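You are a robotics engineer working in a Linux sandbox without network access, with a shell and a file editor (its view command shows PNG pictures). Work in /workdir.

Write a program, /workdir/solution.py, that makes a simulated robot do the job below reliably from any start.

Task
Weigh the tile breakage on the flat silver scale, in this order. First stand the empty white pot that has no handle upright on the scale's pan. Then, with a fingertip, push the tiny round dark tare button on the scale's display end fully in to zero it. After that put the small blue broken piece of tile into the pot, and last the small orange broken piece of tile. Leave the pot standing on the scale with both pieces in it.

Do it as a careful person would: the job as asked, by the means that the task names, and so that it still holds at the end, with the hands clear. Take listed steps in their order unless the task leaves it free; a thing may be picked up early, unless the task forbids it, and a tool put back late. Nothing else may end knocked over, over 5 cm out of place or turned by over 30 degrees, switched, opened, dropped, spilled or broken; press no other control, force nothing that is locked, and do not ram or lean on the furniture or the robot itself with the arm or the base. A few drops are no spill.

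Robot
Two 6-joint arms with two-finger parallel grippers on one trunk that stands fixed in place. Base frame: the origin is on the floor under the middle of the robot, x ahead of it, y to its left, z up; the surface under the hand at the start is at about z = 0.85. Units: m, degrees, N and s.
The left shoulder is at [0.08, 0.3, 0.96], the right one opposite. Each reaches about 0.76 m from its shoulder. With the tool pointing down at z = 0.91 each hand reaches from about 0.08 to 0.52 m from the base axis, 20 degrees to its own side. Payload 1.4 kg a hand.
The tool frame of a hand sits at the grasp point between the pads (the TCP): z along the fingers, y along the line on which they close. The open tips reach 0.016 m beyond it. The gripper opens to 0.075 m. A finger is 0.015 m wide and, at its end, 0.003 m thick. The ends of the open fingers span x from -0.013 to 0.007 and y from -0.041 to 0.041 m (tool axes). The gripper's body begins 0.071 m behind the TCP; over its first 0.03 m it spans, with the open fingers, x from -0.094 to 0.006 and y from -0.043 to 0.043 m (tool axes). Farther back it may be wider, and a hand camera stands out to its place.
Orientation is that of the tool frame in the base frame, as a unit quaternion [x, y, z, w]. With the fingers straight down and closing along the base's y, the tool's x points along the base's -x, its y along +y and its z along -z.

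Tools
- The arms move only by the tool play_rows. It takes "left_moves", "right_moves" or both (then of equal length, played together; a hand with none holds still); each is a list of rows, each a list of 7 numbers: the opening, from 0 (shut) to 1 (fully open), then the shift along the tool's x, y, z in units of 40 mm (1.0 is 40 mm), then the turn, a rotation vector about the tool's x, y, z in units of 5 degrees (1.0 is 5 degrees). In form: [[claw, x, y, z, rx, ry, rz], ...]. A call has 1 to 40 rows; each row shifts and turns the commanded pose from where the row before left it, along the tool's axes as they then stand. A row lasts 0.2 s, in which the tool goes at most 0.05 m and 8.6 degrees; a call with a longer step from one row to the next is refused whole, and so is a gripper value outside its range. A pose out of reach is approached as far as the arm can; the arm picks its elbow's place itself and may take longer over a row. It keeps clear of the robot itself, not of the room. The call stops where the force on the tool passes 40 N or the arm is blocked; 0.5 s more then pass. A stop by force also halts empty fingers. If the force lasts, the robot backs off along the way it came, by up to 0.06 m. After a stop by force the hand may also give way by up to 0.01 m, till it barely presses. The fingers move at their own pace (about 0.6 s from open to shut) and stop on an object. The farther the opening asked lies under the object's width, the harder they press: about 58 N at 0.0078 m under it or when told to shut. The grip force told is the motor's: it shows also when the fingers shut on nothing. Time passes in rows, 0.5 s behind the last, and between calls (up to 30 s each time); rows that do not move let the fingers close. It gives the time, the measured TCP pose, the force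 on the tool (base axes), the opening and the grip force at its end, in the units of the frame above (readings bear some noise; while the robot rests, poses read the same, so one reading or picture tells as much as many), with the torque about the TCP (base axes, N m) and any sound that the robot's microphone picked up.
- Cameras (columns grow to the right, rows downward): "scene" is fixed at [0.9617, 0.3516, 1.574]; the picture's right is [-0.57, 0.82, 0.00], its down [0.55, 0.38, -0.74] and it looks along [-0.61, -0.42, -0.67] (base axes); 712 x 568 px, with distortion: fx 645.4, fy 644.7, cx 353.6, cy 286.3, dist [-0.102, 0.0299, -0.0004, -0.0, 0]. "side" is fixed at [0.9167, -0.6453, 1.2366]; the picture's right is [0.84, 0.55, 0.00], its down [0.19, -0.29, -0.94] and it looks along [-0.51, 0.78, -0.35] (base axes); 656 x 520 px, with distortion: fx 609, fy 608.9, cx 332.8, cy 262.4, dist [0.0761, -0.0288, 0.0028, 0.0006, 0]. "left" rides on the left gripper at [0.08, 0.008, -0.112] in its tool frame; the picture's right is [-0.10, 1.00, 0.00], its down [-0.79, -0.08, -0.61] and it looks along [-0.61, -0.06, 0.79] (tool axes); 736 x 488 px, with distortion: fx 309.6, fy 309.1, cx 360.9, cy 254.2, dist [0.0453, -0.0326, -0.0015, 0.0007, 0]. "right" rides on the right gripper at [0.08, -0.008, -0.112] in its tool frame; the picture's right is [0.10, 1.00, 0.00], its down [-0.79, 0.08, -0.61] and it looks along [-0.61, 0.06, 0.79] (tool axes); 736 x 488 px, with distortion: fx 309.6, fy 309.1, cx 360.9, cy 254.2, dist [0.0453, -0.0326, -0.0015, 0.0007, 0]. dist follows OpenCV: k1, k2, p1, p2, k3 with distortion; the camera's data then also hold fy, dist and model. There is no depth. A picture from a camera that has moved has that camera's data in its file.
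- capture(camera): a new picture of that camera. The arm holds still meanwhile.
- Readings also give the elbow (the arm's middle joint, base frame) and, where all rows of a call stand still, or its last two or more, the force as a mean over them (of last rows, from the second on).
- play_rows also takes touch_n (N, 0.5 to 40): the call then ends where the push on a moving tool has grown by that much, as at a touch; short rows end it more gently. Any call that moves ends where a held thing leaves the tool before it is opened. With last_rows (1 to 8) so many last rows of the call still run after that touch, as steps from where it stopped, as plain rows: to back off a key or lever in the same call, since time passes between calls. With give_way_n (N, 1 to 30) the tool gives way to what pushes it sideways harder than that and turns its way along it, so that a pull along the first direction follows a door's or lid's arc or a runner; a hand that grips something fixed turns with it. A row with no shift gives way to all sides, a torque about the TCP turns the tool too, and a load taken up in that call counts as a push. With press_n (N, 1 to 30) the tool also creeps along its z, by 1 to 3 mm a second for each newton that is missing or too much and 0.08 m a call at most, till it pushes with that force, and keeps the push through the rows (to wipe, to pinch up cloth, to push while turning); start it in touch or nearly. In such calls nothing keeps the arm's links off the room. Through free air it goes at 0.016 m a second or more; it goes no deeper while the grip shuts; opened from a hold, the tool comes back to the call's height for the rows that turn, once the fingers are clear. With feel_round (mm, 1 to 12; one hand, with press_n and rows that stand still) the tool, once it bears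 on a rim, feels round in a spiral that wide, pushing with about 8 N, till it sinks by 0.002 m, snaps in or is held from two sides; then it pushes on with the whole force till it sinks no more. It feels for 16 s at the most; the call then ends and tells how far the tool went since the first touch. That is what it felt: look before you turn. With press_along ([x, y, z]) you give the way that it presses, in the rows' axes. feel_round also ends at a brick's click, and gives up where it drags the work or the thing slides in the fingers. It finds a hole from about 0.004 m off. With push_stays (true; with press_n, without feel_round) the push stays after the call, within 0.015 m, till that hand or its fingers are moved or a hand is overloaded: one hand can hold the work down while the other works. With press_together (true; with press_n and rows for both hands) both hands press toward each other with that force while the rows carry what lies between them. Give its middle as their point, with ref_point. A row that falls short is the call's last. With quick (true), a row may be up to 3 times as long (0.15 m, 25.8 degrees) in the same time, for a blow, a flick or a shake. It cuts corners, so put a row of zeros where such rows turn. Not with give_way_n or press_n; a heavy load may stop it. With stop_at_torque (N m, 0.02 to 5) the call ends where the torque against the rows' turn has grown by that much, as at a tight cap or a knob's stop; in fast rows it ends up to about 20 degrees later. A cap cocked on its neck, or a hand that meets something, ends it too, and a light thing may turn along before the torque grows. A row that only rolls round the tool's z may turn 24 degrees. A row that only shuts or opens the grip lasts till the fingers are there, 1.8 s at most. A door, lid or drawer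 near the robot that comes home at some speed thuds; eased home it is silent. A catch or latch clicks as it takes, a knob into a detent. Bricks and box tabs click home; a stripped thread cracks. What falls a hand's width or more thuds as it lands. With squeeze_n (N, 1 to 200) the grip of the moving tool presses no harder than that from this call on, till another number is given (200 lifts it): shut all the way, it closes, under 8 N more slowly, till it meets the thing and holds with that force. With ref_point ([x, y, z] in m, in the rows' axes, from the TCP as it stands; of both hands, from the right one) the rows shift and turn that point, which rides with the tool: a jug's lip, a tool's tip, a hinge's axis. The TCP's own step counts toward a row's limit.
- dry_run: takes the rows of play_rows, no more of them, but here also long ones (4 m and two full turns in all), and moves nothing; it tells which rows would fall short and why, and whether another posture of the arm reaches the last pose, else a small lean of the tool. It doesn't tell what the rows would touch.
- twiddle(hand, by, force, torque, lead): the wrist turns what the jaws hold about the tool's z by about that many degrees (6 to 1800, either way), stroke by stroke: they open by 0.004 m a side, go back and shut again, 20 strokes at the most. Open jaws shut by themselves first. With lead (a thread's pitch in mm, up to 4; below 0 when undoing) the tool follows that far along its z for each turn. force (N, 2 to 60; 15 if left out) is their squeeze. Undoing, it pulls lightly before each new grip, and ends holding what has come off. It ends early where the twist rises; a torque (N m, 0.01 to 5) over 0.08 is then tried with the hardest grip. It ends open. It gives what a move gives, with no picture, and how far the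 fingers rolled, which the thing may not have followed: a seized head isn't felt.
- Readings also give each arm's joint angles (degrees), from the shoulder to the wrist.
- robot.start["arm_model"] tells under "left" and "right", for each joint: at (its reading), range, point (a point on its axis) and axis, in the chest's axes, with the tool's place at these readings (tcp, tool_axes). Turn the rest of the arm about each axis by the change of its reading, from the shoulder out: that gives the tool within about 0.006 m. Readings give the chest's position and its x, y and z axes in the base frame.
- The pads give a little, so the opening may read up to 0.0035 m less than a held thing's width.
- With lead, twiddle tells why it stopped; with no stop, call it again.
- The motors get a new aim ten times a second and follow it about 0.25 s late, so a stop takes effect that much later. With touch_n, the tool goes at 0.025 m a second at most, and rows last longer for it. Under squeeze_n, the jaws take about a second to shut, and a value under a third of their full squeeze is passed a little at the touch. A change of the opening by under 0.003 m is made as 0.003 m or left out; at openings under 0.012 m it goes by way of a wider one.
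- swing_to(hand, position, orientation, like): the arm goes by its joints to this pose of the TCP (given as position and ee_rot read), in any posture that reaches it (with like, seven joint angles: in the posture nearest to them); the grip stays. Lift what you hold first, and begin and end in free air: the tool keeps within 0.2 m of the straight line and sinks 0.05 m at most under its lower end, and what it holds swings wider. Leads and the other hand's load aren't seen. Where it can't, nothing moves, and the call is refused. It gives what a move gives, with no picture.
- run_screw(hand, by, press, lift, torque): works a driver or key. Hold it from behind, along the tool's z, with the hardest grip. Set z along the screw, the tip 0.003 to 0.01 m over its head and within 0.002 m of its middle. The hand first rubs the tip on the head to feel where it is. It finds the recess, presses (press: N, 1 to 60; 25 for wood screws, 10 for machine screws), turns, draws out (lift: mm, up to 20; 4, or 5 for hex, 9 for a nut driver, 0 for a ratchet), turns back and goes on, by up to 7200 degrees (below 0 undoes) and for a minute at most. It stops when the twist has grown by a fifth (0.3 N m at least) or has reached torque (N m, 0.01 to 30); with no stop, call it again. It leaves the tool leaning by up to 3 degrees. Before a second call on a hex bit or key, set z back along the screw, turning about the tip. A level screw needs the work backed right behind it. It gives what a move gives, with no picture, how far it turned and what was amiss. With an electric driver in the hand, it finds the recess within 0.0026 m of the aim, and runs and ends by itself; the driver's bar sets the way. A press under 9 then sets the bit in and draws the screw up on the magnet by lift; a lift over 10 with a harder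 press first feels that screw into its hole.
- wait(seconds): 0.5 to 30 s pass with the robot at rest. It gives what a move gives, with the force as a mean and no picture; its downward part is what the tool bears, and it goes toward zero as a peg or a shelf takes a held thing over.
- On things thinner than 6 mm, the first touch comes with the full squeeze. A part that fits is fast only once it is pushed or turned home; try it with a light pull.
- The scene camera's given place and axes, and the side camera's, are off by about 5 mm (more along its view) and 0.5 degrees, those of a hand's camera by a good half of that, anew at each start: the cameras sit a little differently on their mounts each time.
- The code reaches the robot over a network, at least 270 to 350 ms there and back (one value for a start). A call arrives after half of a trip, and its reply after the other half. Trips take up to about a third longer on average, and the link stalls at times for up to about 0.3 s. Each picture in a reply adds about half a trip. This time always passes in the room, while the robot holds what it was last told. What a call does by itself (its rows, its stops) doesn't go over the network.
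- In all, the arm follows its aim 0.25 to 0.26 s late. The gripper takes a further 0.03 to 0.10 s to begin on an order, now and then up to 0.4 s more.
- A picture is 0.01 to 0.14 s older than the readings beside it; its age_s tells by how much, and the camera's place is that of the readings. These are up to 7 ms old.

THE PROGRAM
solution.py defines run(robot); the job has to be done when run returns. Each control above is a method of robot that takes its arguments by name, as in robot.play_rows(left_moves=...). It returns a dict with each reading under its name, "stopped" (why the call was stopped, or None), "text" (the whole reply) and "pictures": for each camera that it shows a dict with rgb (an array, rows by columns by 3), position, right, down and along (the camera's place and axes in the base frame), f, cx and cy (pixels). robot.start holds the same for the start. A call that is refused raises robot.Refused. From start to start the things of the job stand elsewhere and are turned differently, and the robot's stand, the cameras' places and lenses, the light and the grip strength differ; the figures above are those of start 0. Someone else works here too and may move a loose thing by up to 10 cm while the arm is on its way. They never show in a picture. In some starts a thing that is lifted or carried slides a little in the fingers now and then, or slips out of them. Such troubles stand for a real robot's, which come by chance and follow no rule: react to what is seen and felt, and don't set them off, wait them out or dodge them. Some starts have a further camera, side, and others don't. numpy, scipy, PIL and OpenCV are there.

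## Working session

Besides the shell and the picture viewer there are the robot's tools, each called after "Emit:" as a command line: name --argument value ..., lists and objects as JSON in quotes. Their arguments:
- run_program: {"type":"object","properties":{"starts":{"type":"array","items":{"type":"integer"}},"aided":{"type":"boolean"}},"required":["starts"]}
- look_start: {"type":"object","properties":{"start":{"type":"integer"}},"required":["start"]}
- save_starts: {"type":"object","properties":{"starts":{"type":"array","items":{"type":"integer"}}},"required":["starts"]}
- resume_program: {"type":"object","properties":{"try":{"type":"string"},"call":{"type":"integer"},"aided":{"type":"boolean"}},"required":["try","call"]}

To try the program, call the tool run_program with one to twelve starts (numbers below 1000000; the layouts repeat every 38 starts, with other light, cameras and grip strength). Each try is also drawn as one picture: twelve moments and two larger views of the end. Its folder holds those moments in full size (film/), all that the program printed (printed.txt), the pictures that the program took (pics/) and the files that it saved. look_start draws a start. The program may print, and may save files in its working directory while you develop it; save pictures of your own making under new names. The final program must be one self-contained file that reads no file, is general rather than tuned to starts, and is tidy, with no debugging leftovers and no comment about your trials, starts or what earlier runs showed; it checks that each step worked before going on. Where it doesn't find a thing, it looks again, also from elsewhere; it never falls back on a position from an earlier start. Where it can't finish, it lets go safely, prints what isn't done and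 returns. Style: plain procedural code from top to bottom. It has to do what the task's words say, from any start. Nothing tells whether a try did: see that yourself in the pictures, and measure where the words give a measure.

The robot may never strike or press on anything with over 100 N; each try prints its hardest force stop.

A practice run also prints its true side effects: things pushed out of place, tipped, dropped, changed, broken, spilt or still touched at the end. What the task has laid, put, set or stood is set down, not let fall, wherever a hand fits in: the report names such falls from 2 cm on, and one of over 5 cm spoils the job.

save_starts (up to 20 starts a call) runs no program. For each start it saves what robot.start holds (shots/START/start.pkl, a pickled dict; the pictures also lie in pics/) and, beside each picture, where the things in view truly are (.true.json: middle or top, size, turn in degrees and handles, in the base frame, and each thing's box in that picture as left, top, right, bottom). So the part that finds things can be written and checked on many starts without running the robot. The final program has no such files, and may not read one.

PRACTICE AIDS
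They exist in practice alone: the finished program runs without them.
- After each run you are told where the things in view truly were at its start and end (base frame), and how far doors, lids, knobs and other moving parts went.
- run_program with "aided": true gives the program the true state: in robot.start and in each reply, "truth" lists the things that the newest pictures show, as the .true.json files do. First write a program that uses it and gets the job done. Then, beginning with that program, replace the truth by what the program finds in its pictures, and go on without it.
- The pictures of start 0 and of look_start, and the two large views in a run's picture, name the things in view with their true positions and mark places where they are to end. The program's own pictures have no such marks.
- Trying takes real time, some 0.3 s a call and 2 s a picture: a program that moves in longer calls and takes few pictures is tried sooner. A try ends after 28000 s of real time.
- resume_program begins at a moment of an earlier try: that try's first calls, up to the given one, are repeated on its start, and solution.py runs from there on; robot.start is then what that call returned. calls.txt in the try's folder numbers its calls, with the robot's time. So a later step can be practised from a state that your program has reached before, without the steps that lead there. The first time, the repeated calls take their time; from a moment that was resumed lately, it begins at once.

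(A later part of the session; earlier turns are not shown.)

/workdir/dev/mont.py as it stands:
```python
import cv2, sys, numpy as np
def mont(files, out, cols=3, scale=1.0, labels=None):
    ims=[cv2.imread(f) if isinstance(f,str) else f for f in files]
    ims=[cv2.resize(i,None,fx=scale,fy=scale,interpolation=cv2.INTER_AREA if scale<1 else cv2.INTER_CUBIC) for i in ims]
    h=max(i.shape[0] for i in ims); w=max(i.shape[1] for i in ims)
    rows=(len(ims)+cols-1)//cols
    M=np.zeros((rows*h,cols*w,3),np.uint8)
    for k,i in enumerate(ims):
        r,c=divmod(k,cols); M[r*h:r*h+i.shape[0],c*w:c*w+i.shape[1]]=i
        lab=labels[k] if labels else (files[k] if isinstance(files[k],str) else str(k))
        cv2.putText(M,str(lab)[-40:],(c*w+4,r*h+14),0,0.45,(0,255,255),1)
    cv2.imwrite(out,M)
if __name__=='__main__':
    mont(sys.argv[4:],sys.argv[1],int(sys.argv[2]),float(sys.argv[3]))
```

View /workdir/dev/m1.png

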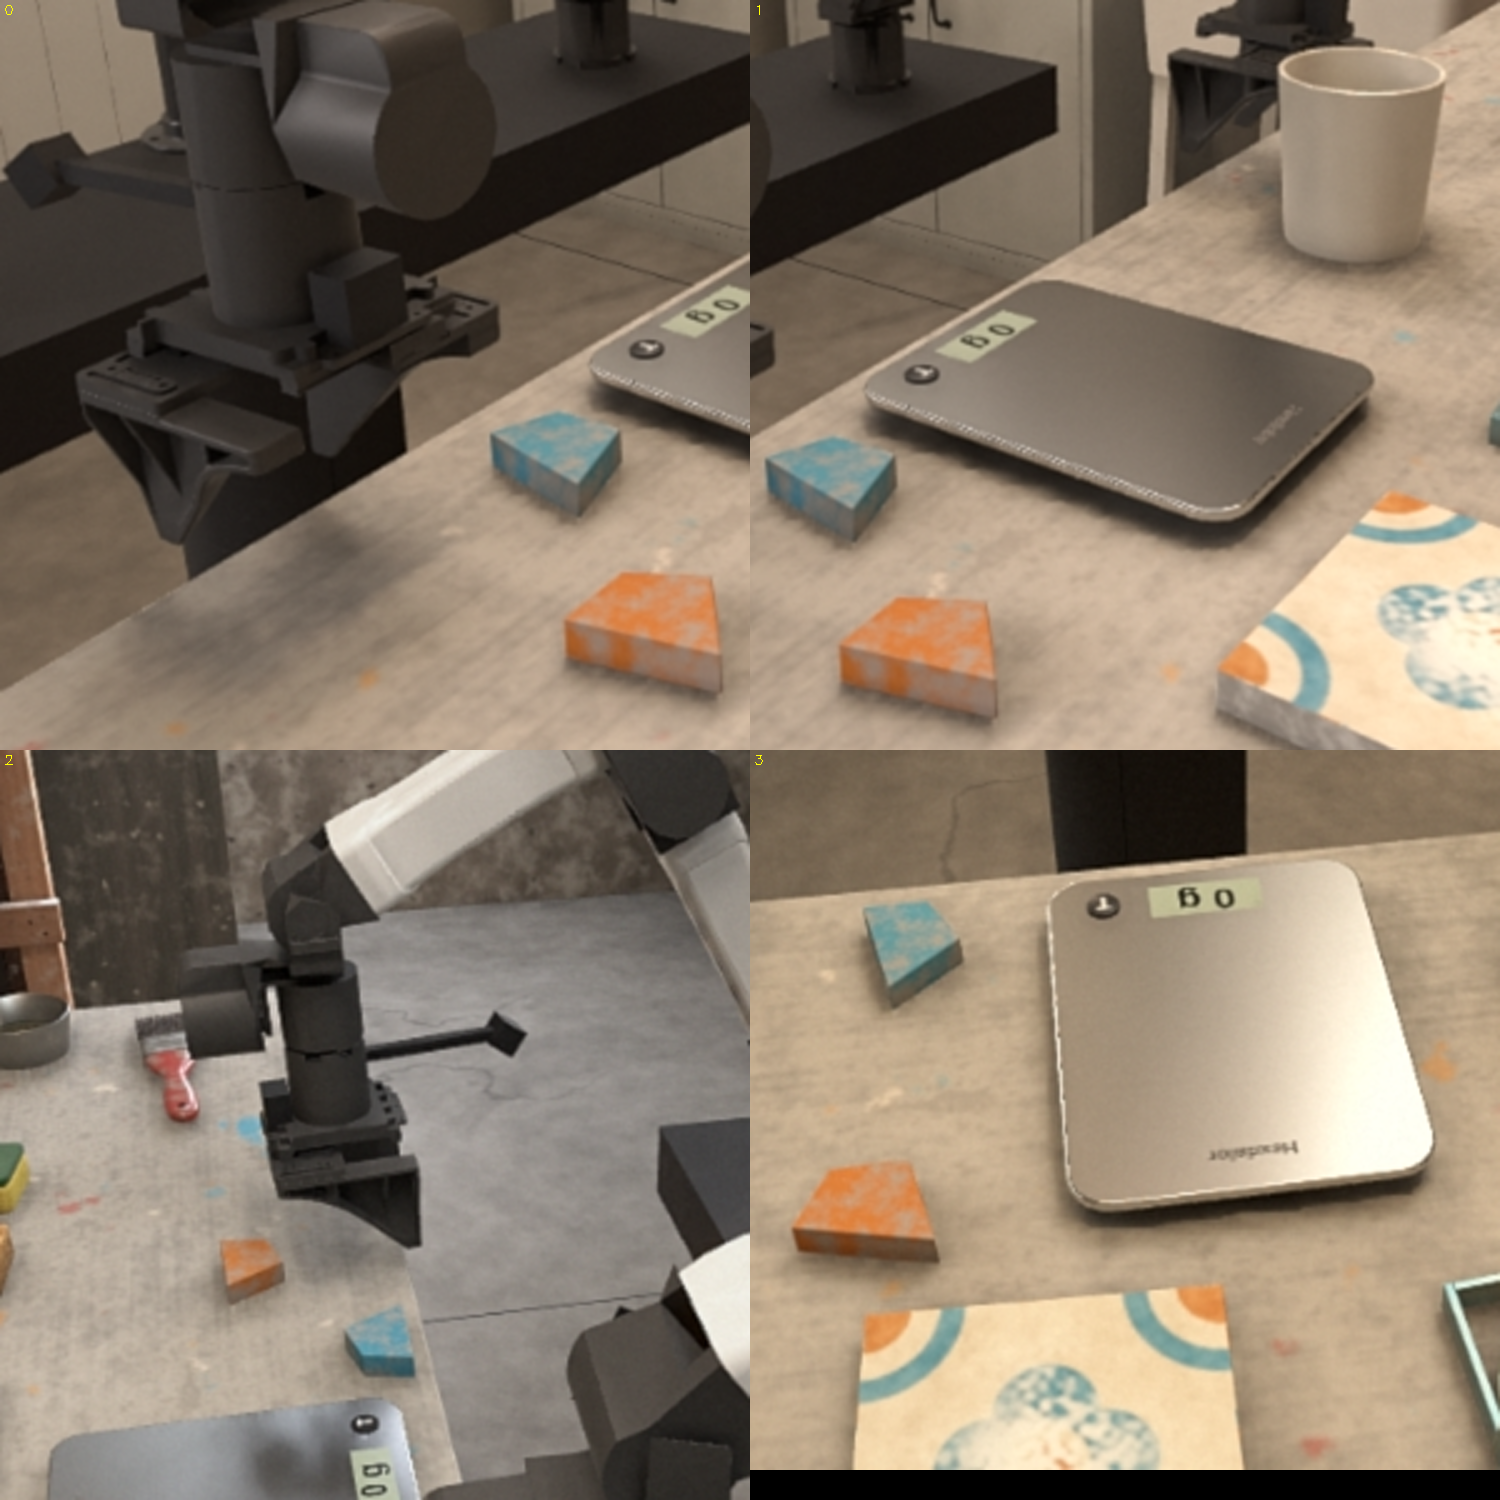

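```bash
cd /workdir; cat > dev/explib.py <<'E'
import numpy as np, pickle, os
from scipy.spatial.transform import Rotation as Rot
def toolR(heading,tilt,roll=0):
    return (Rot.from_euler('z',heading,degrees=True)*Rot.from_euler('y',180-tilt,degrees=True)*Rot.from_euler('z',roll,degrees=True)).as_matrix()
def pose(r,h): return np.array(r[h+'_position']),Rot.from_quat(r[h+'_ee_rot']).as_matrix()
LOG=[]
def log(tag,r):
    LOG.append((tag,r)); return r
def dump():
    pickle.dump(LOG,open('log.pkl','wb'))
def rows(p0,R0,p1,R1,claw,step=0.03,turn=6):
    rv=Rot.from_matrix(R0.T@R1).as_rotvec()
    n=max(1,int(np.ceil(max(np.linalg.norm(p1-p0)/step,np.degrees(np.linalg.norm(rv))/turn))))
    out=[];R=R0
    for i in range(n):
        out.append([claw,*(R.T@(p1-p0)/n/0.04),*(np.degrees(rv)/n/5)])
        R=R@Rot.from_rotvec(rv/n).as_matrix()
    return [[float(x) for x in r] for r in out]
class H:
    def __init__(s,robot,h):
        s.robot=robot;s.h=h;s.p,s.R=pose(robot.start,h);s.claw=1.0;s.last=robot.start
    def go(s,p=None,R=None,claw=None,step=0.03,tag='',hold=0,**kw):
        p=s.p if p is None else np.array(p,float);R=s.R if R is None else R
        if claw is not None: s.claw=claw
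        rr=rows(s.p,s.R,p,R,s.claw,step)+[[s.claw,0,0,0,0,0,0]]*hold
        for i in range(0,len(rr),40):
            r=s.robot.play_rows(**{s.h+'_moves':rr[i:i+40]},**kw)
        s.p,s.R=p,R; s.last=r
        pm,Rm=pose(r,s.h)
        print(tag,s.h,'t',r['t'],'cmd',np.round(p,4),'err mm',np.round((pm-p)*1000,1),'rot',np.round(Rot.from_matrix(Rm@R.T).as_rotvec(degrees=True),2),'F',r[s.h+'_wrist_force'],'gap',r[s.h+'_finger_gap'],r['stopped'],list(r.get('pictures',{})))
        r['cmd']=(s.h,p,R)
        return log(tag,r)
def cap(robot,c,tag=''):
    return log('cap '+c+' '+tag,robot.capture(camera=c))
def aim(h,p,tilt,roll=0):
    y=0.3 if h=='left' else -0.3
    return toolR(np.degrees(np.arctan2(p[1]-y,p[0]-0.06)),tilt,roll)
E
cat > dev/e1.py <<'E'
def run(robot):
    log('start',robot.start)
    L=H(robot,'left');R=H(robot,'right')
    r=R.go(R.p+[0,0,0.1],toolR(0,10),tag='up')
    print(r['text']); print(r.keys())
    L.go(L.p+[-0.05,0,0.12],toolR(0,10),tag='up')
    for i in range(3): R.go(tag='still')
    r=cap(robot,'right'); print(r['text']); print(r.keys())
    cap(robot,'scene')
    for p,t in (([0.45,-0.22,0.97],0),([0.48,-0.19,0.92],10),([0.56,-0.26,0.97],30),([0.59,-0.26,0.91],30),([0.45,-0.1,0.98],10),([0.45,-0.1,0.91],10),([0.54,-0.06,1.0],35)):
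        R.go(p,aim('right',p,t),tag='look'); cap(robot,'right'); cap(robot,'side')
    R.go([0.4,-0.3,1.0],toolR(0,20),claw=0); cap(robot,'right'); cap(robot,'side')
    for p,t in (([0.45,0.24,1.05],20),([0.52,0.23,1.03],35),([0.50,0.24,1.10],40)):
        L.go(p,aim('left',p,t),tag='look'); cap(robot,'left'); cap(robot,'side')
    try:
        print(robot.dry_run(left_moves=[[1,0,0,5,0,0,0]])['text'])
    except Exception as e: print(e)
    dump()
E
cat dev/explib.py dev/e1.py > solution.py
```

```text
(no output)
```

Emit:
run_program --starts '[0]' --aided true

```text
start 0: the program ran to its end; ended at 36 s after 41 calls; force stops 0; side effects: none; picture: runs/003_start0/film.png
truly, at the start (base frame, m): mixing pot middle [0.544, 0.225, 0.908], turned -106.0 degrees; kitchen scale pan top [0.558, -0.05, 0.868], turned -90.0 degrees; kitchen scale tare button middle [0.454, -0.105, 0.869], slid to -0.0 (shut 0.0, open 0.002); broken tile piece middle [0.48, -0.191, 0.859], turned -13.0 degrees; broken tile piece middle [0.593, -0.26, 0.859], turned 11.0 degrees; kitchen scale middle [0.54, -0.05, 0.859], turned -90.0 degrees; tool drawer middle [0.638, 0.475, 0.698], slid to 0.0 (shut 0.0, open 0.36); sanding block middle [0.75, -0.37, 0.865], turned -5.0 degrees; cloth drawer middle [0.638, -0.07, 0.698], slid to 0.0 (shut 0.0, open 0.36); sample drawer middle [0.638, -0.54, 0.698], slid to 0.0 (shut 0.0, open 0.36); hand mould middle [0.79, 0.32, 0.867], turned -90.0 degrees; sponge middle [0.74, -0.5, 0.866]; flower tile middle [0.77, -0.15, 0.859], turned -92.0 degrees; ring stencil middle [0.78, 0.1, 0.883], turned -86.0 degrees; paint brush middle [0.57, -0.7, 0.858], turned -85.0 degrees; unpressed blue-faced cake middle [0.77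, 0.55, 0.863], turned -87.0 degrees
truly, at the end (base frame, m): mixing pot middle [0.544, 0.225, 0.908], turned -106.0 degrees; kitchen scale pan top [0.558, -0.05, 0.868], turned -90.0 degrees; kitchen scale tare button middle [0.454, -0.105, 0.869], slid to -0.0 (shut 0.0, open 0.002); broken tile piece middle [0.48, -0.191, 0.859], turned -13.0 degrees; broken tile piece middle [0.593, -0.26, 0.859], turned 11.0 degrees; kitchen scale middle [0.54, -0.05, 0.859], turned -90.0 degrees; hand mould middle [0.79, 0.32, 0.867], turned -90.0 degrees; sanding block middle [0.75, -0.37, 0.865], turned -5.0 degrees; ring stencil middle [0.78, 0.1, 0.883], turned -86.0 degrees; sponge middle [0.74, -0.5, 0.866]; flower tile middle [0.77, -0.15, 0.859], turned -92.0 degrees; cloth drawer middle [0.638, -0.07, 0.698], slid to 0.0 (shut 0.0, open 0.36)
truly, parts that move: kitchen scale tare button slides from 0 (shut) to 2 (open) mm: -0 at the start, -0 to -0 on the way, -0 at the end; tool drawer slides from 0 (shut) to 360 (open) mm: 0 at the start, 0 to 0 on the way, 0 at the end; cloth drawer slides from 0 (shut) to 360 (open) mm: 0 at the start, 0 to 0 on the way, 0 at the end; sample drawer slides from 0 (shut) to 360 (open) mm: 0 at the start, 0 to 0 on the way, 0 at the end
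.0, 0.0, 0.0], [0.0, 1.0, 0.0], [0.0, 0.0, 1.0]]
dict_keys(['stopped', 'text', 't', 'left_position', 'left_ee_rot', 'left_wrist_force', 'left_wrist_torque', 'left_finger_gap', 'left_gripper_force', 'left_joint angles', 'left_elbow', 'right_position', 'right_ee_rot', 'right_wrist_force', 'right_wrist_torque', 'right_finger_gap', 'right_gripper_force', 'right_joint angles', 'right_elbow', "right joints allow a turn about the tool's z of", 'chest position', 'chest axes', 'truth', 'pictures', 'cmd'])
up left t 3.4 cmd [0.3476 0.3021 1.005 ] err mm [-0.2 -0.4 -5.1] rot [ 0.25  1.05 -0.21] F [-0.1, 0.8, -3.0] gap 0.075 None []
still right t 4.4 cmd [ 0.3965 -0.2979  0.9841] err mm [-2.3  0.8 -5.6] rot [-0.01  0.71  0.11] F [1.0, -0.1, -0.3] gap 0.075 None []
still right t 5.4 cmd [ 0.3965 -0.2979  0.9841] err mm [-2.3  0.8 -5.5] rot [-0.01  0.71  0.11] F [0.8, -0.7, -0.5] gap 0.075 None []
still right t 6.4 cmd [ 0.3965 -0.2979  0.9841] err mm [-2.3  0.8 -5.5] rot [-0.01  0.6   0.11] F [1.5, -0.7, -0.9] gap 0.075 None []
taken
dict_keys(['stopped', 'text', 'taken', 'truth', 'pictures'])
look right t 8.9 cmd [ 0.45 -0.22  0.97] err mm [-2.1 -2.4  1.5] rot [ 0.17 -0.56 -0.23] F [-10.8, -2.5, -3.9] gap 0.075 None []
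look right t 11.2 cmd [ 0.48 -0.19  0.92] err mm [-0.4 -1.  -6.1] rot [-0.24  0.95 -0.15] F [1.2, 0.0, -0.6] gap 0.075 None []
look right t 13.7 cmd [ 0.56 -0.26  0.97] err mm [ -2.5   3.5 -10.4] rot [-0.29  1.83  0.23] F [7.7, 0.8, 0.5] gap 0.075 None []
look right t 15.9 cmd [ 0.59 -0.26  0.91] err mm [-0.3  3.1  5.8] rot [-0.12 -0.16  0.16] F [-1.4, 0.4, 1.2] gap 0.075 None []
look right t 19.3 cmd [ 0.45 -0.1   0.98] err mm [-1.1 -0.7  2. ] rot [ 0.16 -0.47  0.14] F [-10.5, -4.8, -4.8] gap 0.075 None []
look right t 21.5 cmd [ 0.45 -0.1   0.91] err mm [-1.1 -0.5 -6.3] rot [-0.58  0.64  0.23] F [7.0, 3.4, 1.3] gap 0.075 None []
look right t 24.2 cmd [ 0.54 -0.06  1.  ] err mm [-5.8  2.  -4.3] rot [-0.35  0.69  0.55] F [-9.9, -4.6, -4.9] gap 0.075 None []
 right t 27.9 cmd [ 0.4 -0.3  1. ] err mm [ 4.2 -0.7 -0.9] rot [-0.09 -0.28 -0.13] F [5.9, -0.2, 1.8] gap 0.0 None []
look left t 30.6 cmd [0.45 0.24 1.05] err mm [0.3 1.9 0.9] rot [-0.18 -0.2   0.45] F [-10.2, 1.2, -6.3] gap 0.075 None []
look left t 32.8 cmd [0.52 0.23 1.03] err mm [0.3 2.  4.5] rot [-0.   -0.13  0.24] F [4.2, -1.0, 3.6] gap 0.075 None []
look left t 35.2 cmd [0.5  0.24 1.1 ] err mm [ 0.8 -1.8 -6.4] rot [ 0.13  0.87 -0.14] F [4.3, -2.0, 1.2] gap 0.075 None []
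every row is in reach
```

```bash
cd /workdir; ls runs/003_start0 runs/003_start0/pics; head -30 runs/003_start0/printed.txt; python3 dev/mont.py dev/m1.png 3 0.9 runs/003_start0/pics/*right.png runs/003_start0/pics/*left.png
```

```text
runs/003_start0:
calls.txt
film
film.png
log.pkl
pics
printed.txt
solution.py

runs/003_start0/pics:
000_left.json
000_left.png
000_right.json
000_right.png
000_scene.json
000_scene.png
000_side.json
000_side.png
007_right.json
007_right.png
008_scene.json
008_scene.png
010_right.json
010_right.png
011_side.json
011_side.png
013_right.json
013_right.png
014_side.json
014_side.png
017_right.json
017_right.png
018_side.json
018_side.png
020_right.json
020_right.png
021_side.json
021_side.png
024_right.json
024_right.png
025_side.json
025_side.png
027_right.json
027_right.png
028_side.json
028_side.png
030_right.json
030_right.png
032_side.json
032_side.png
034_right.json
034_right.png
035_side.json
035_side.png
038_left.json
038_left.png
039_side.json
039_side.png
041_left.json
041_left.png
042_side.json
042_side.png
044_left.json
044_left.png
045_side.json
045_side.png
up right t 1.6 cmd [ 0.3965 -0.2979  0.9841] err mm [-2.4  0.4 -5.7] rot [0.   0.71 0.  ] F [3.6, 0.1, 0.3] gap 0.075 None []
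t: 1.6
left_position: [0.3976, 0.3023, 0.8851]
left_ee_rot: [0.001, 1.0, 0.004, 0.002]
left_wrist_force: [0.6, -0.6, -0.3]
left_wrist_torque: [0.03, 0.01, 0.02]
left_finger_gap: 0.075
left_gripper_force: 0.1
left_joint angles: [-0.2, 26.8, 0.0, 93.2, 59.8, 90.4, -0.3]
left_elbow: [0.199, 0.3, 1.196]
right_position: [0.3941, -0.2975, 0.9784]
right_ee_rot: [0.0, 0.997, 0.0, 0.081]
right_wrist_force: [3.6, 0.1, 0.3]
right_wrist_torque: [0.02, 0.04, 0.0]
right_finger_gap: 0.075
right_gripper_force: 0.0
right_joint angles: [0.4, 14.6, 0.0, 87.5, 68.6, 90.0, 0.4]
right_elbow: [0.146, -0.2989, 1.215]
right joints allow a turn about the tool's z of: [120.0, -120.0]
chest position: [0.0, 0.0001, 0.96]
chest axes: [[1.0, 0.0, 0.0], [0.0, 1.0, 0.0], [0.0, 0.0, 1.0]]
dict_keys(['stopped', 'text', 't', 'left_position', 'left_ee_rot', 'left_wrist_force', 'left_wrist_torque', 'left_finger_gap', 'left_gripper_force', 'left_joint angles', 'left_elbow', 'right_position', 'right_ee_rot', 'right_wrist_force', 'right_wrist_torque', 'right_finger_gap', 'right_gripper_force', 'right_joint angles', 'right_elbow', "right joints allow a turn about the tool's z of", 'chest position', 'chest axes', 'truth', 'pictures', 'cmd'])
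up left t 3.4 cmd [0.3476 0.3021 1.005 ] err mm [-0.2 -0.4 -5.1] rot [ 0.25  1.05 -0.21] F [-0.1, 0.8, -3.0] gap 0.075 None []
still right t 4.4 cmd [ 0.3965 -0.2979  0.9841] err mm [-2.3  0.8 -5.6] rot [-0.01  0.71  0.11] F [1.0, -0.1, -0.3] gap 0.075 None []
still right t 5.4 cmd [ 0.3965 -0.2979  0.9841] err mm [-2.3  0.8 -5.5] rot [-0.01  0.71  0.11] F [0.8, -0.7, -0.5] gap 0.075 None []
still right t 6.4 cmd [ 0.3965 -0.2979  0.9841] err mm [-2.3  0.8 -5.5] rot [-0.01  0.6   0.11] F [1.5, -0.7, -0.9] gap 0.075 None []
taken
dict_keys(['stopped', 'text', 'taken', 'truth', 'pictures'])
look right t 8.9 cmd [ 0.45 -0.22  0.97] err mm [-2.1 -2.4  1.5] rot [ 0.17 -0.56 -0.23] F [-10.8, -2.5, -3.9] gap 0.075 None []
look right t 11.2 cmd [ 0.48 -0.19  0.92] err mm [-0.4 -1.  -6.1] rot [-0.24  0.95 -0.15] F [1.2, 0.0, -0.6] gap 0.075 None []
```

View /workdir/dev/m1.png

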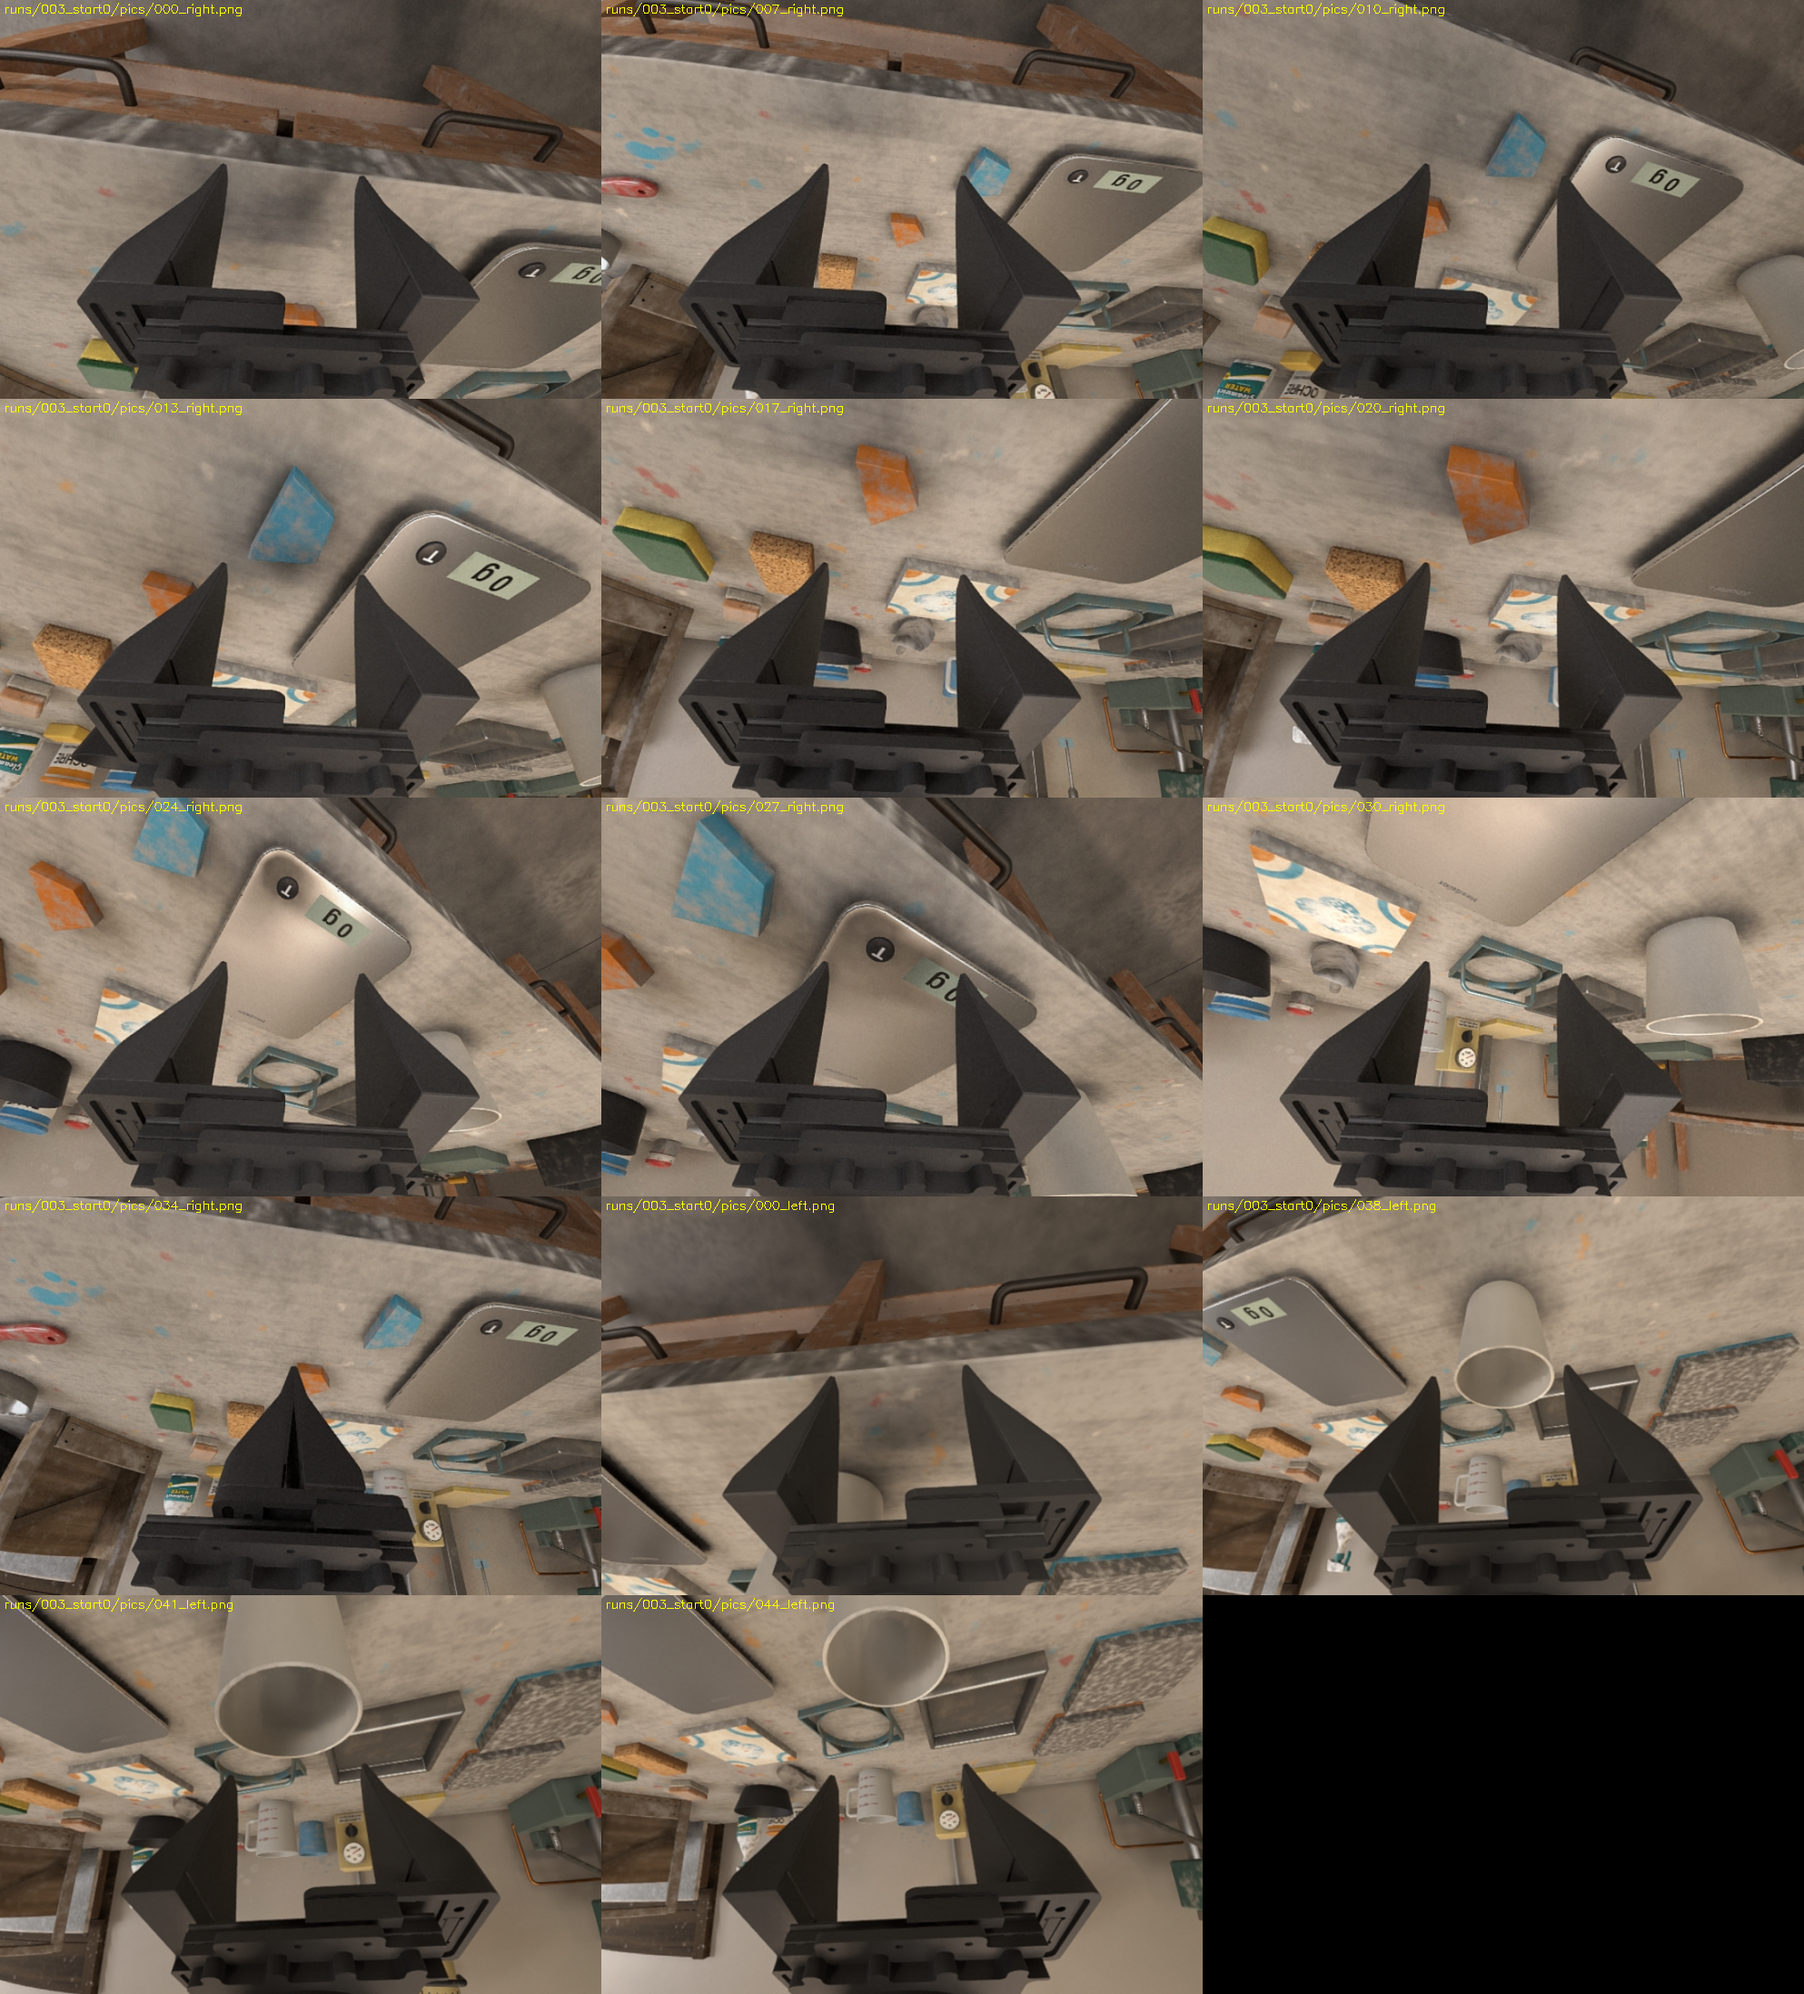

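```bash
cd /workdir; cat > dev/cam.py <<'E'
import numpy as np, cv2, pickle, json
from scipy.spatial.transform import Rotation as Rot
def camR(c):
    return Rot.from_matrix(np.array([c['right'],c['down'],c['along']]).T).as_matrix()
def proj(c,P,R=None,t=None):
    R=camR(c) if R is None else R; t=np.array(c['position']) if t is None else t
    X=(np.asarray(P,float)-t)@R
    x=X[...,0]/X[...,2];y=X[...,1]/X[...,2];k1,k2,p1,p2,k3=c['dist']
    r2=x*x+y*y;g=1+k1*r2+k2*r2**2+k3*r2**3
    return np.stack([c['f']*(x*g+2*p1*x*y+p2*(r2+2*x*x))+c['cx'],c['fy']*(y*g+p1*(r2+2*y*y)+2*p2*x*y)+c['cy']],-1)
def ray(c,uv,R=None):
    K=np.array([[c['f'],0,c['cx']],[0,c['fy'],c['cy']],[0,0,1]])
    n=cv2.undistortPoints(np.array(uv,float).reshape(-1,1,2),K,np.array(c['dist'],float)).reshape(-1,2)
    return np.c_[n,np.ones(len(n))]@(camR(c) if R is None else R).T
def ortho(c,x0,x1,y0,y1,z,res,R=None,t=None):
    X,Y=np.meshgrid(np.arange(x1,x0,-res),np.arange(y1,y0,-res),indexing='ij')
    uv=proj(c,np.stack([X,Y,np.full_like(X,z)],-1),R,t).astype(np.float32)
    return cv2.remap(c['rgb'],uv[...,0],uv[...,1],cv2.INTER_CUBIC)
E
python3 - <<'E'
import sys; sys.path.insert(0,'/workdir/dev')
from cam import *
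L=pickle.load(open('/workdir/runs/003_start0/log.pkl','rb'))
for tag,r in L:
    if tag.startswith('cap right') or tag.startswith('cap left'):
        c=list(r['pictures'].values())[0]
        print(tag,np.round(c['position'],3))
        for t in r['truth']:
            b=t.get('box') or t.get('boxes')
            if b and any(k in t['name'] for k in ('button','piece','pot')):
                print('   ',t['name'],b,np.round(proj(c,t['centre'])))
print(L[6][0],L[6][1]['truth'][:3])
E
```

```text
cap right  [ 0.296 -0.306  1.076]
cap right  [ 0.369 -0.247  1.083]
cap right  [ 0.387 -0.223  1.012]
cap right  [ 0.435 -0.276  1.021]
cap right  [ 0.464 -0.275  0.972]
cap right  [ 0.363 -0.153  1.078]
cap right  [ 0.365 -0.152  1.001]
cap right  [ 0.422 -0.124  1.044]
cap right  [ 0.289 -0.309  1.076]
cap left  [0.339 0.266 1.127]
cap left  [0.394 0.258 1.078]
cap left  [0.371 0.264 1.129]
cap right  [{'name': 'mixing pot', 'centre': [0.544, 0.225, 0.908], 'size': [0.104, 0.101, 0.115], 'yaw': -106.0, 'tilt': 0, 'foot_top_z': [0.85, 0.965]}, {'name': 'kitchen scale pan', 'top': [0.558, -0.05, 0.868], 'size': [0.146, 0.14], 'yaw': -90.0}, {'name': 'kitchen scale tare button', 'centre': [0.454, -0.105, 0.869], 'handles': [[0.454, -0.105, 0.871]], 'moves': 'slides', 'axis': [0.0, 0.0, -1.0], 'now': -0.0, 'shut_open': [0.0, 0.002]}]
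```

```bash
cd /workdir; python3 - <<'E'
import sys; sys.path.insert(0,'/workdir/dev')
from cam import *
from mont import mont
L=pickle.load(open('/workdir/runs/003_start0/log.pkl','rb'))
C=[list(r['pictures'].values())[0] for tag,r in L if tag.startswith('cap right')]
ims=[]
for c in [L[0][1]['pictures']['scene'],L[0][1]['pictures']['side'],C[1],C[2],C[3],C[5],C[6],C[8]]:
    o=ortho(c,0.40,0.68,-0.32,0.08,0.868,0.0008)[...,::-1].copy()
    def px(x,y): return int(round((0.08-y)/0.0008)),int(round((0.68-x)/0.0008))
    cv2.rectangle(o,px(0.65,0.035),px(0.43,-0.135),(0,255,0),1)
    for x,y in ((0.454,-0.105),(0.48,-0.191),(0.593,-0.26)): cv2.drawMarker(o,px(x,y),(0,0,255),0,10)
    ims.append(o)
mont(ims,'dev/m1.png',3,1.0)
E
```

```text
(no output)
```

View /workdir/dev/m1.png

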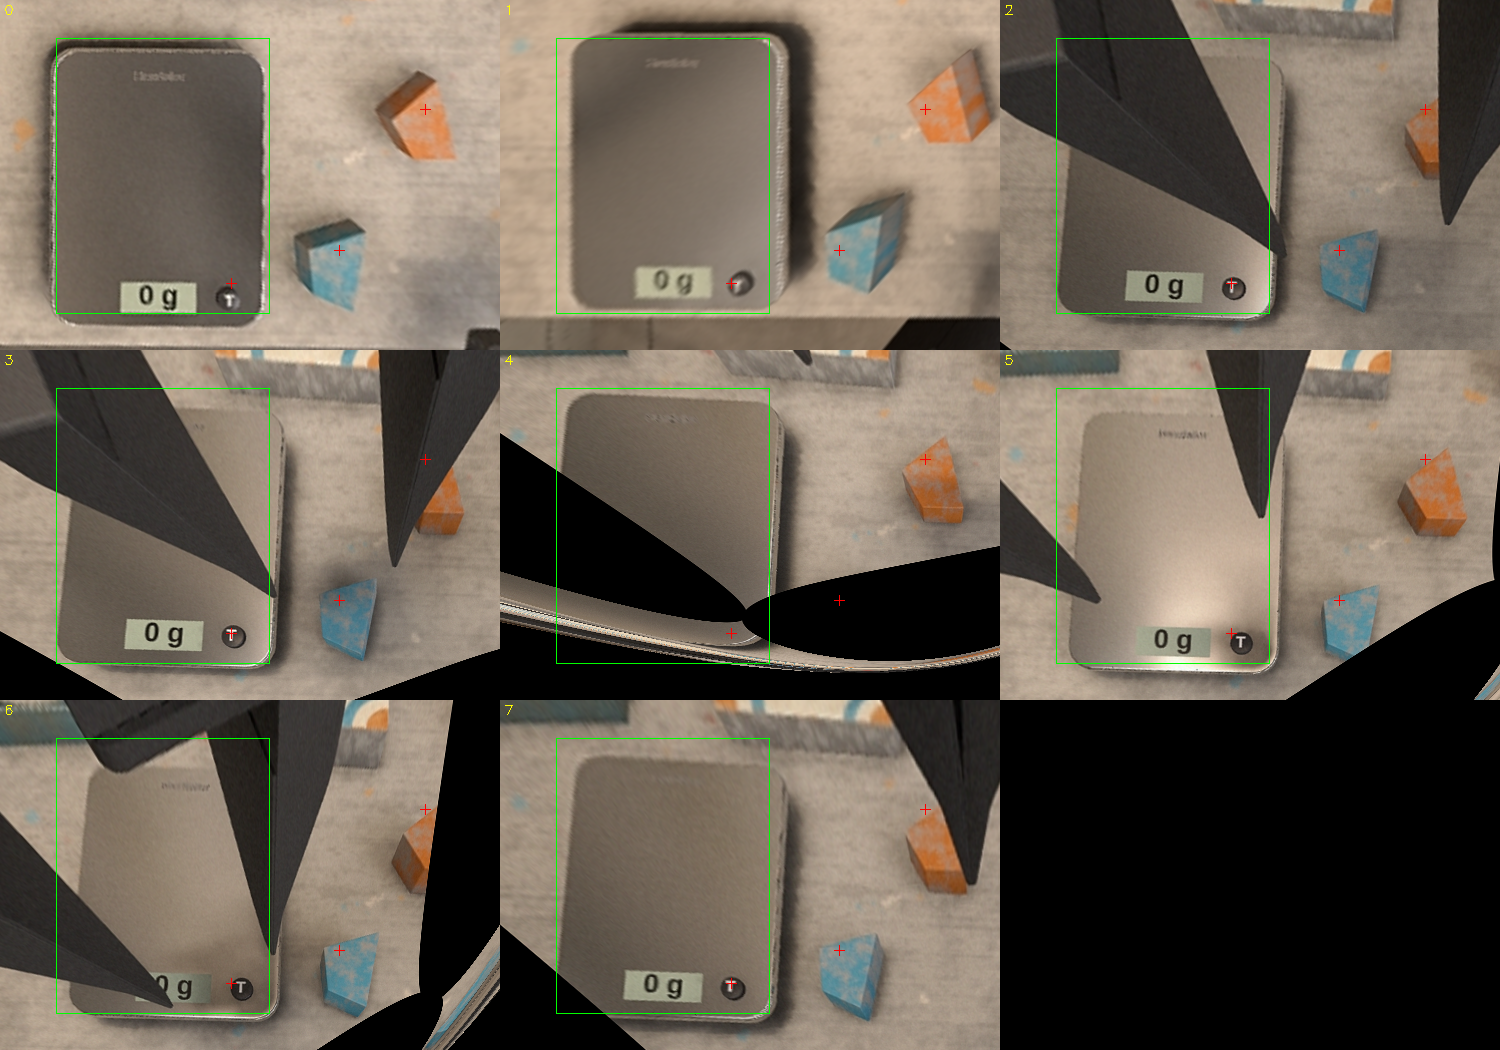

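```bash
cd /workdir; python3 - <<'E'
import sys; sys.path.insert(0,'/workdir/dev')
import cv2
from mont import mont
p='runs/003_start0/pics/'
a=cv2.imread(p+'027_right.png'); b=cv2.imread(p+'038_left.png'); c=cv2.imread(p+'035_side.png'); d=cv2.imread(p+'021_side.png')
mont([a[0:250,70:320],a[100:350,220:470],b[70:320,250:500],cv2.imread(p+'000_side.png')[120:370,320:570],c[100:350,0:250],d[230:480,100:350]],'dev/m1.png',3,2.4)
E
```

```text
(no output)
```

View /workdir/dev/m1.png

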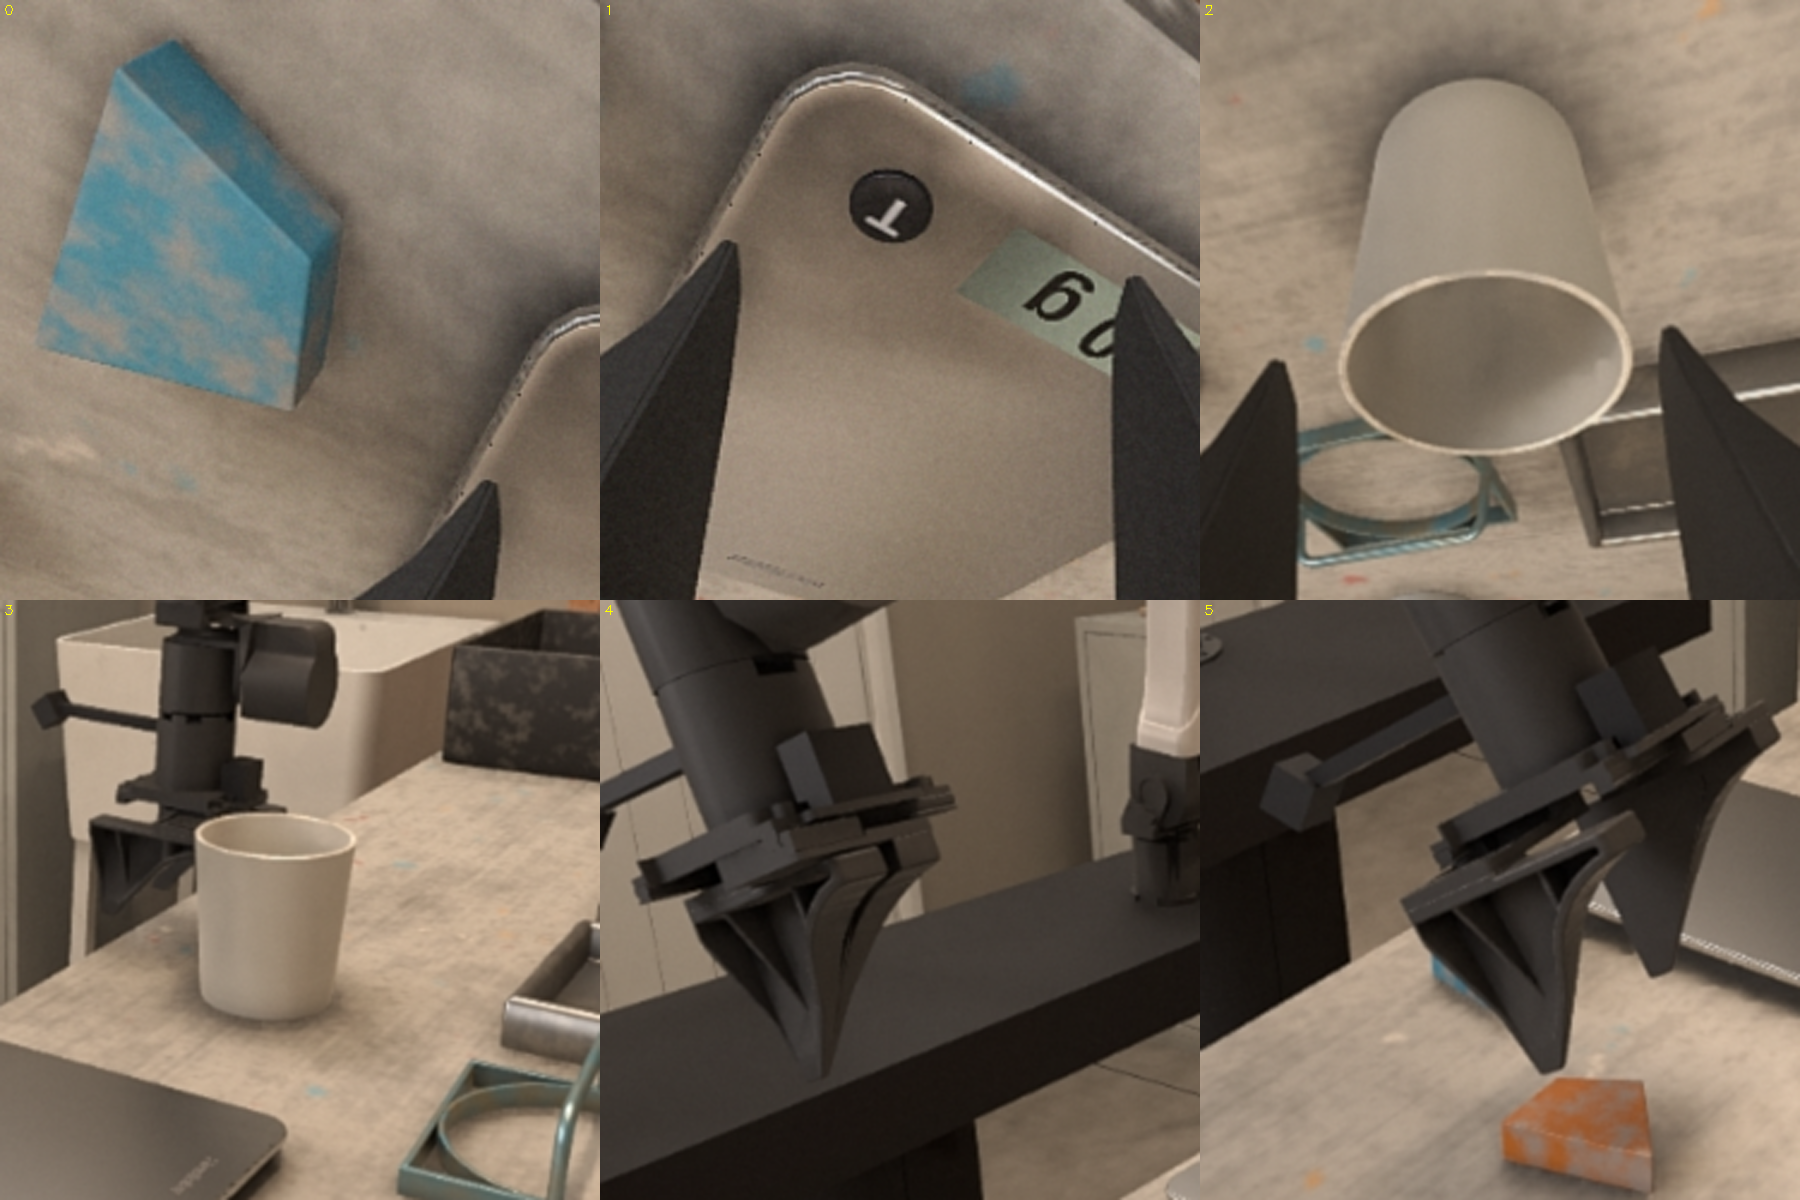

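```bash
cd /workdir; cat > dev/tips.py <<'E'
import sys; sys.path.insert(0,'/workdir/dev')
from cam import *
from mont import mont
ims={'left':[],'right':[]}
for s in range(38):
    st=pickle.load(open(f'shots/{s}/start.pkl','rb'))
    for h in ('left','right'):
        c=st['pictures'][h]; p=np.array(st[h+'_position']); R=Rot.from_quat(st[h+'_ee_rot']).as_matrix()
        if s<4: print(s,h,c['rgb'].shape,c['f'],c['cx'],c['cy'],np.round(R.T@(c['position']-p),4),np.round(R.T@c['along'],3),c['dist'],st[h+'_finger_gap'])
        # rectify on tool plane x=0.005
        Z,Y=np.meshgrid(np.arange(0.04,-0.09,-0.00025),np.arange(-0.08,0.08,0.00025),indexing='ij')
        P=np.stack([np.full_like(Z,0.005),Y,Z],-1)@R.T+p
        uv=proj(c,P).astype(np.float32)
        o=cv2.remap(c['rgb'],uv[...,0],uv[...,1],cv2.INTER_CUBIC)
        ims[h].append(o)
pickle.dump(ims,open('dev/tips.pkl','wb'))
out=[]
for h in ims:
    m=np.mean(ims[h],0); m=np.clip(m*1.8,0,255).astype(np.uint8)[...,::-1].copy()
    for z in np.arange(-0.08,0.041,0.01): cv2.line(m,(0,int((0.04-z)/0.00025)),(10,int((0.04-z)/0.00025)),(0,0,255) if abs(z)<1e-6 else (0,255,0))
    for y in (-0.0375,0.0375): cv2.line(m,(int((y+0.08)/0.00025),0),(int((y+0.08)/0.00025),520),(0,255,0))
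    cv2.line(m,(0,96),(640,96),(0,255,0))
    out.append(m)
mont(out,'dev/m1.png',2,1.0)
E
python3 dev/tips.py
```

```text
0 left (488, 736, 3) 309.6 360.9 254.2 [ 0.0795  0.0075 -0.1107] [-0.609 -0.062  0.791] [ 0.0453 -0.0326 -0.0015  0.0007  0.    ] 0.075
0 right (488, 736, 3) 309.6 360.9 254.2 [ 0.0816 -0.0083 -0.1121] [-0.61   0.058  0.79 ] [ 0.0453 -0.0326 -0.0015  0.0007  0.    ] 0.075
1 left (488, 736, 3) 309.6 360.9 254.2 [ 0.0804  0.008  -0.1106] [-0.61  -0.061  0.79 ] [ 0.0453 -0.0326 -0.0015  0.0007  0.    ] 0.0749
1 right (488, 736, 3) 309.6 360.9 254.2 [ 0.0794 -0.0068 -0.1117] [-0.609  0.058  0.791] [ 0.0453 -0.0326 -0.0015  0.0007  0.    ] 0.0749
2 left (488, 736, 3) 309.6 360.9 254.2 [ 0.0795  0.0083 -0.1108] [-0.609 -0.062  0.791] [ 0.0453 -0.0326 -0.0015  0.0007  0.    ] 0.075
2 right (488, 736, 3) 309.6 360.9 254.2 [ 0.0802 -0.009  -0.1116] [-0.609  0.057  0.791] [ 0.0453 -0.0326 -0.0015  0.0007  0.    ] 0.075
3 left (488, 736, 3) 309.6 360.9 254.2 [ 0.0803  0.0083 -0.1107] [-0.608 -0.059  0.792] [ 0.0453 -0.0326 -0.0015  0.0007  0.    ] 0.075
3 right (488, 736, 3) 309.6 360.9 254.2 [ 0.0787 -0.0068 -0.1119] [-0.609  0.061  0.791] [ 0.0453 -0.0326 -0.0015  0.0007  0.    ] 0.075
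```

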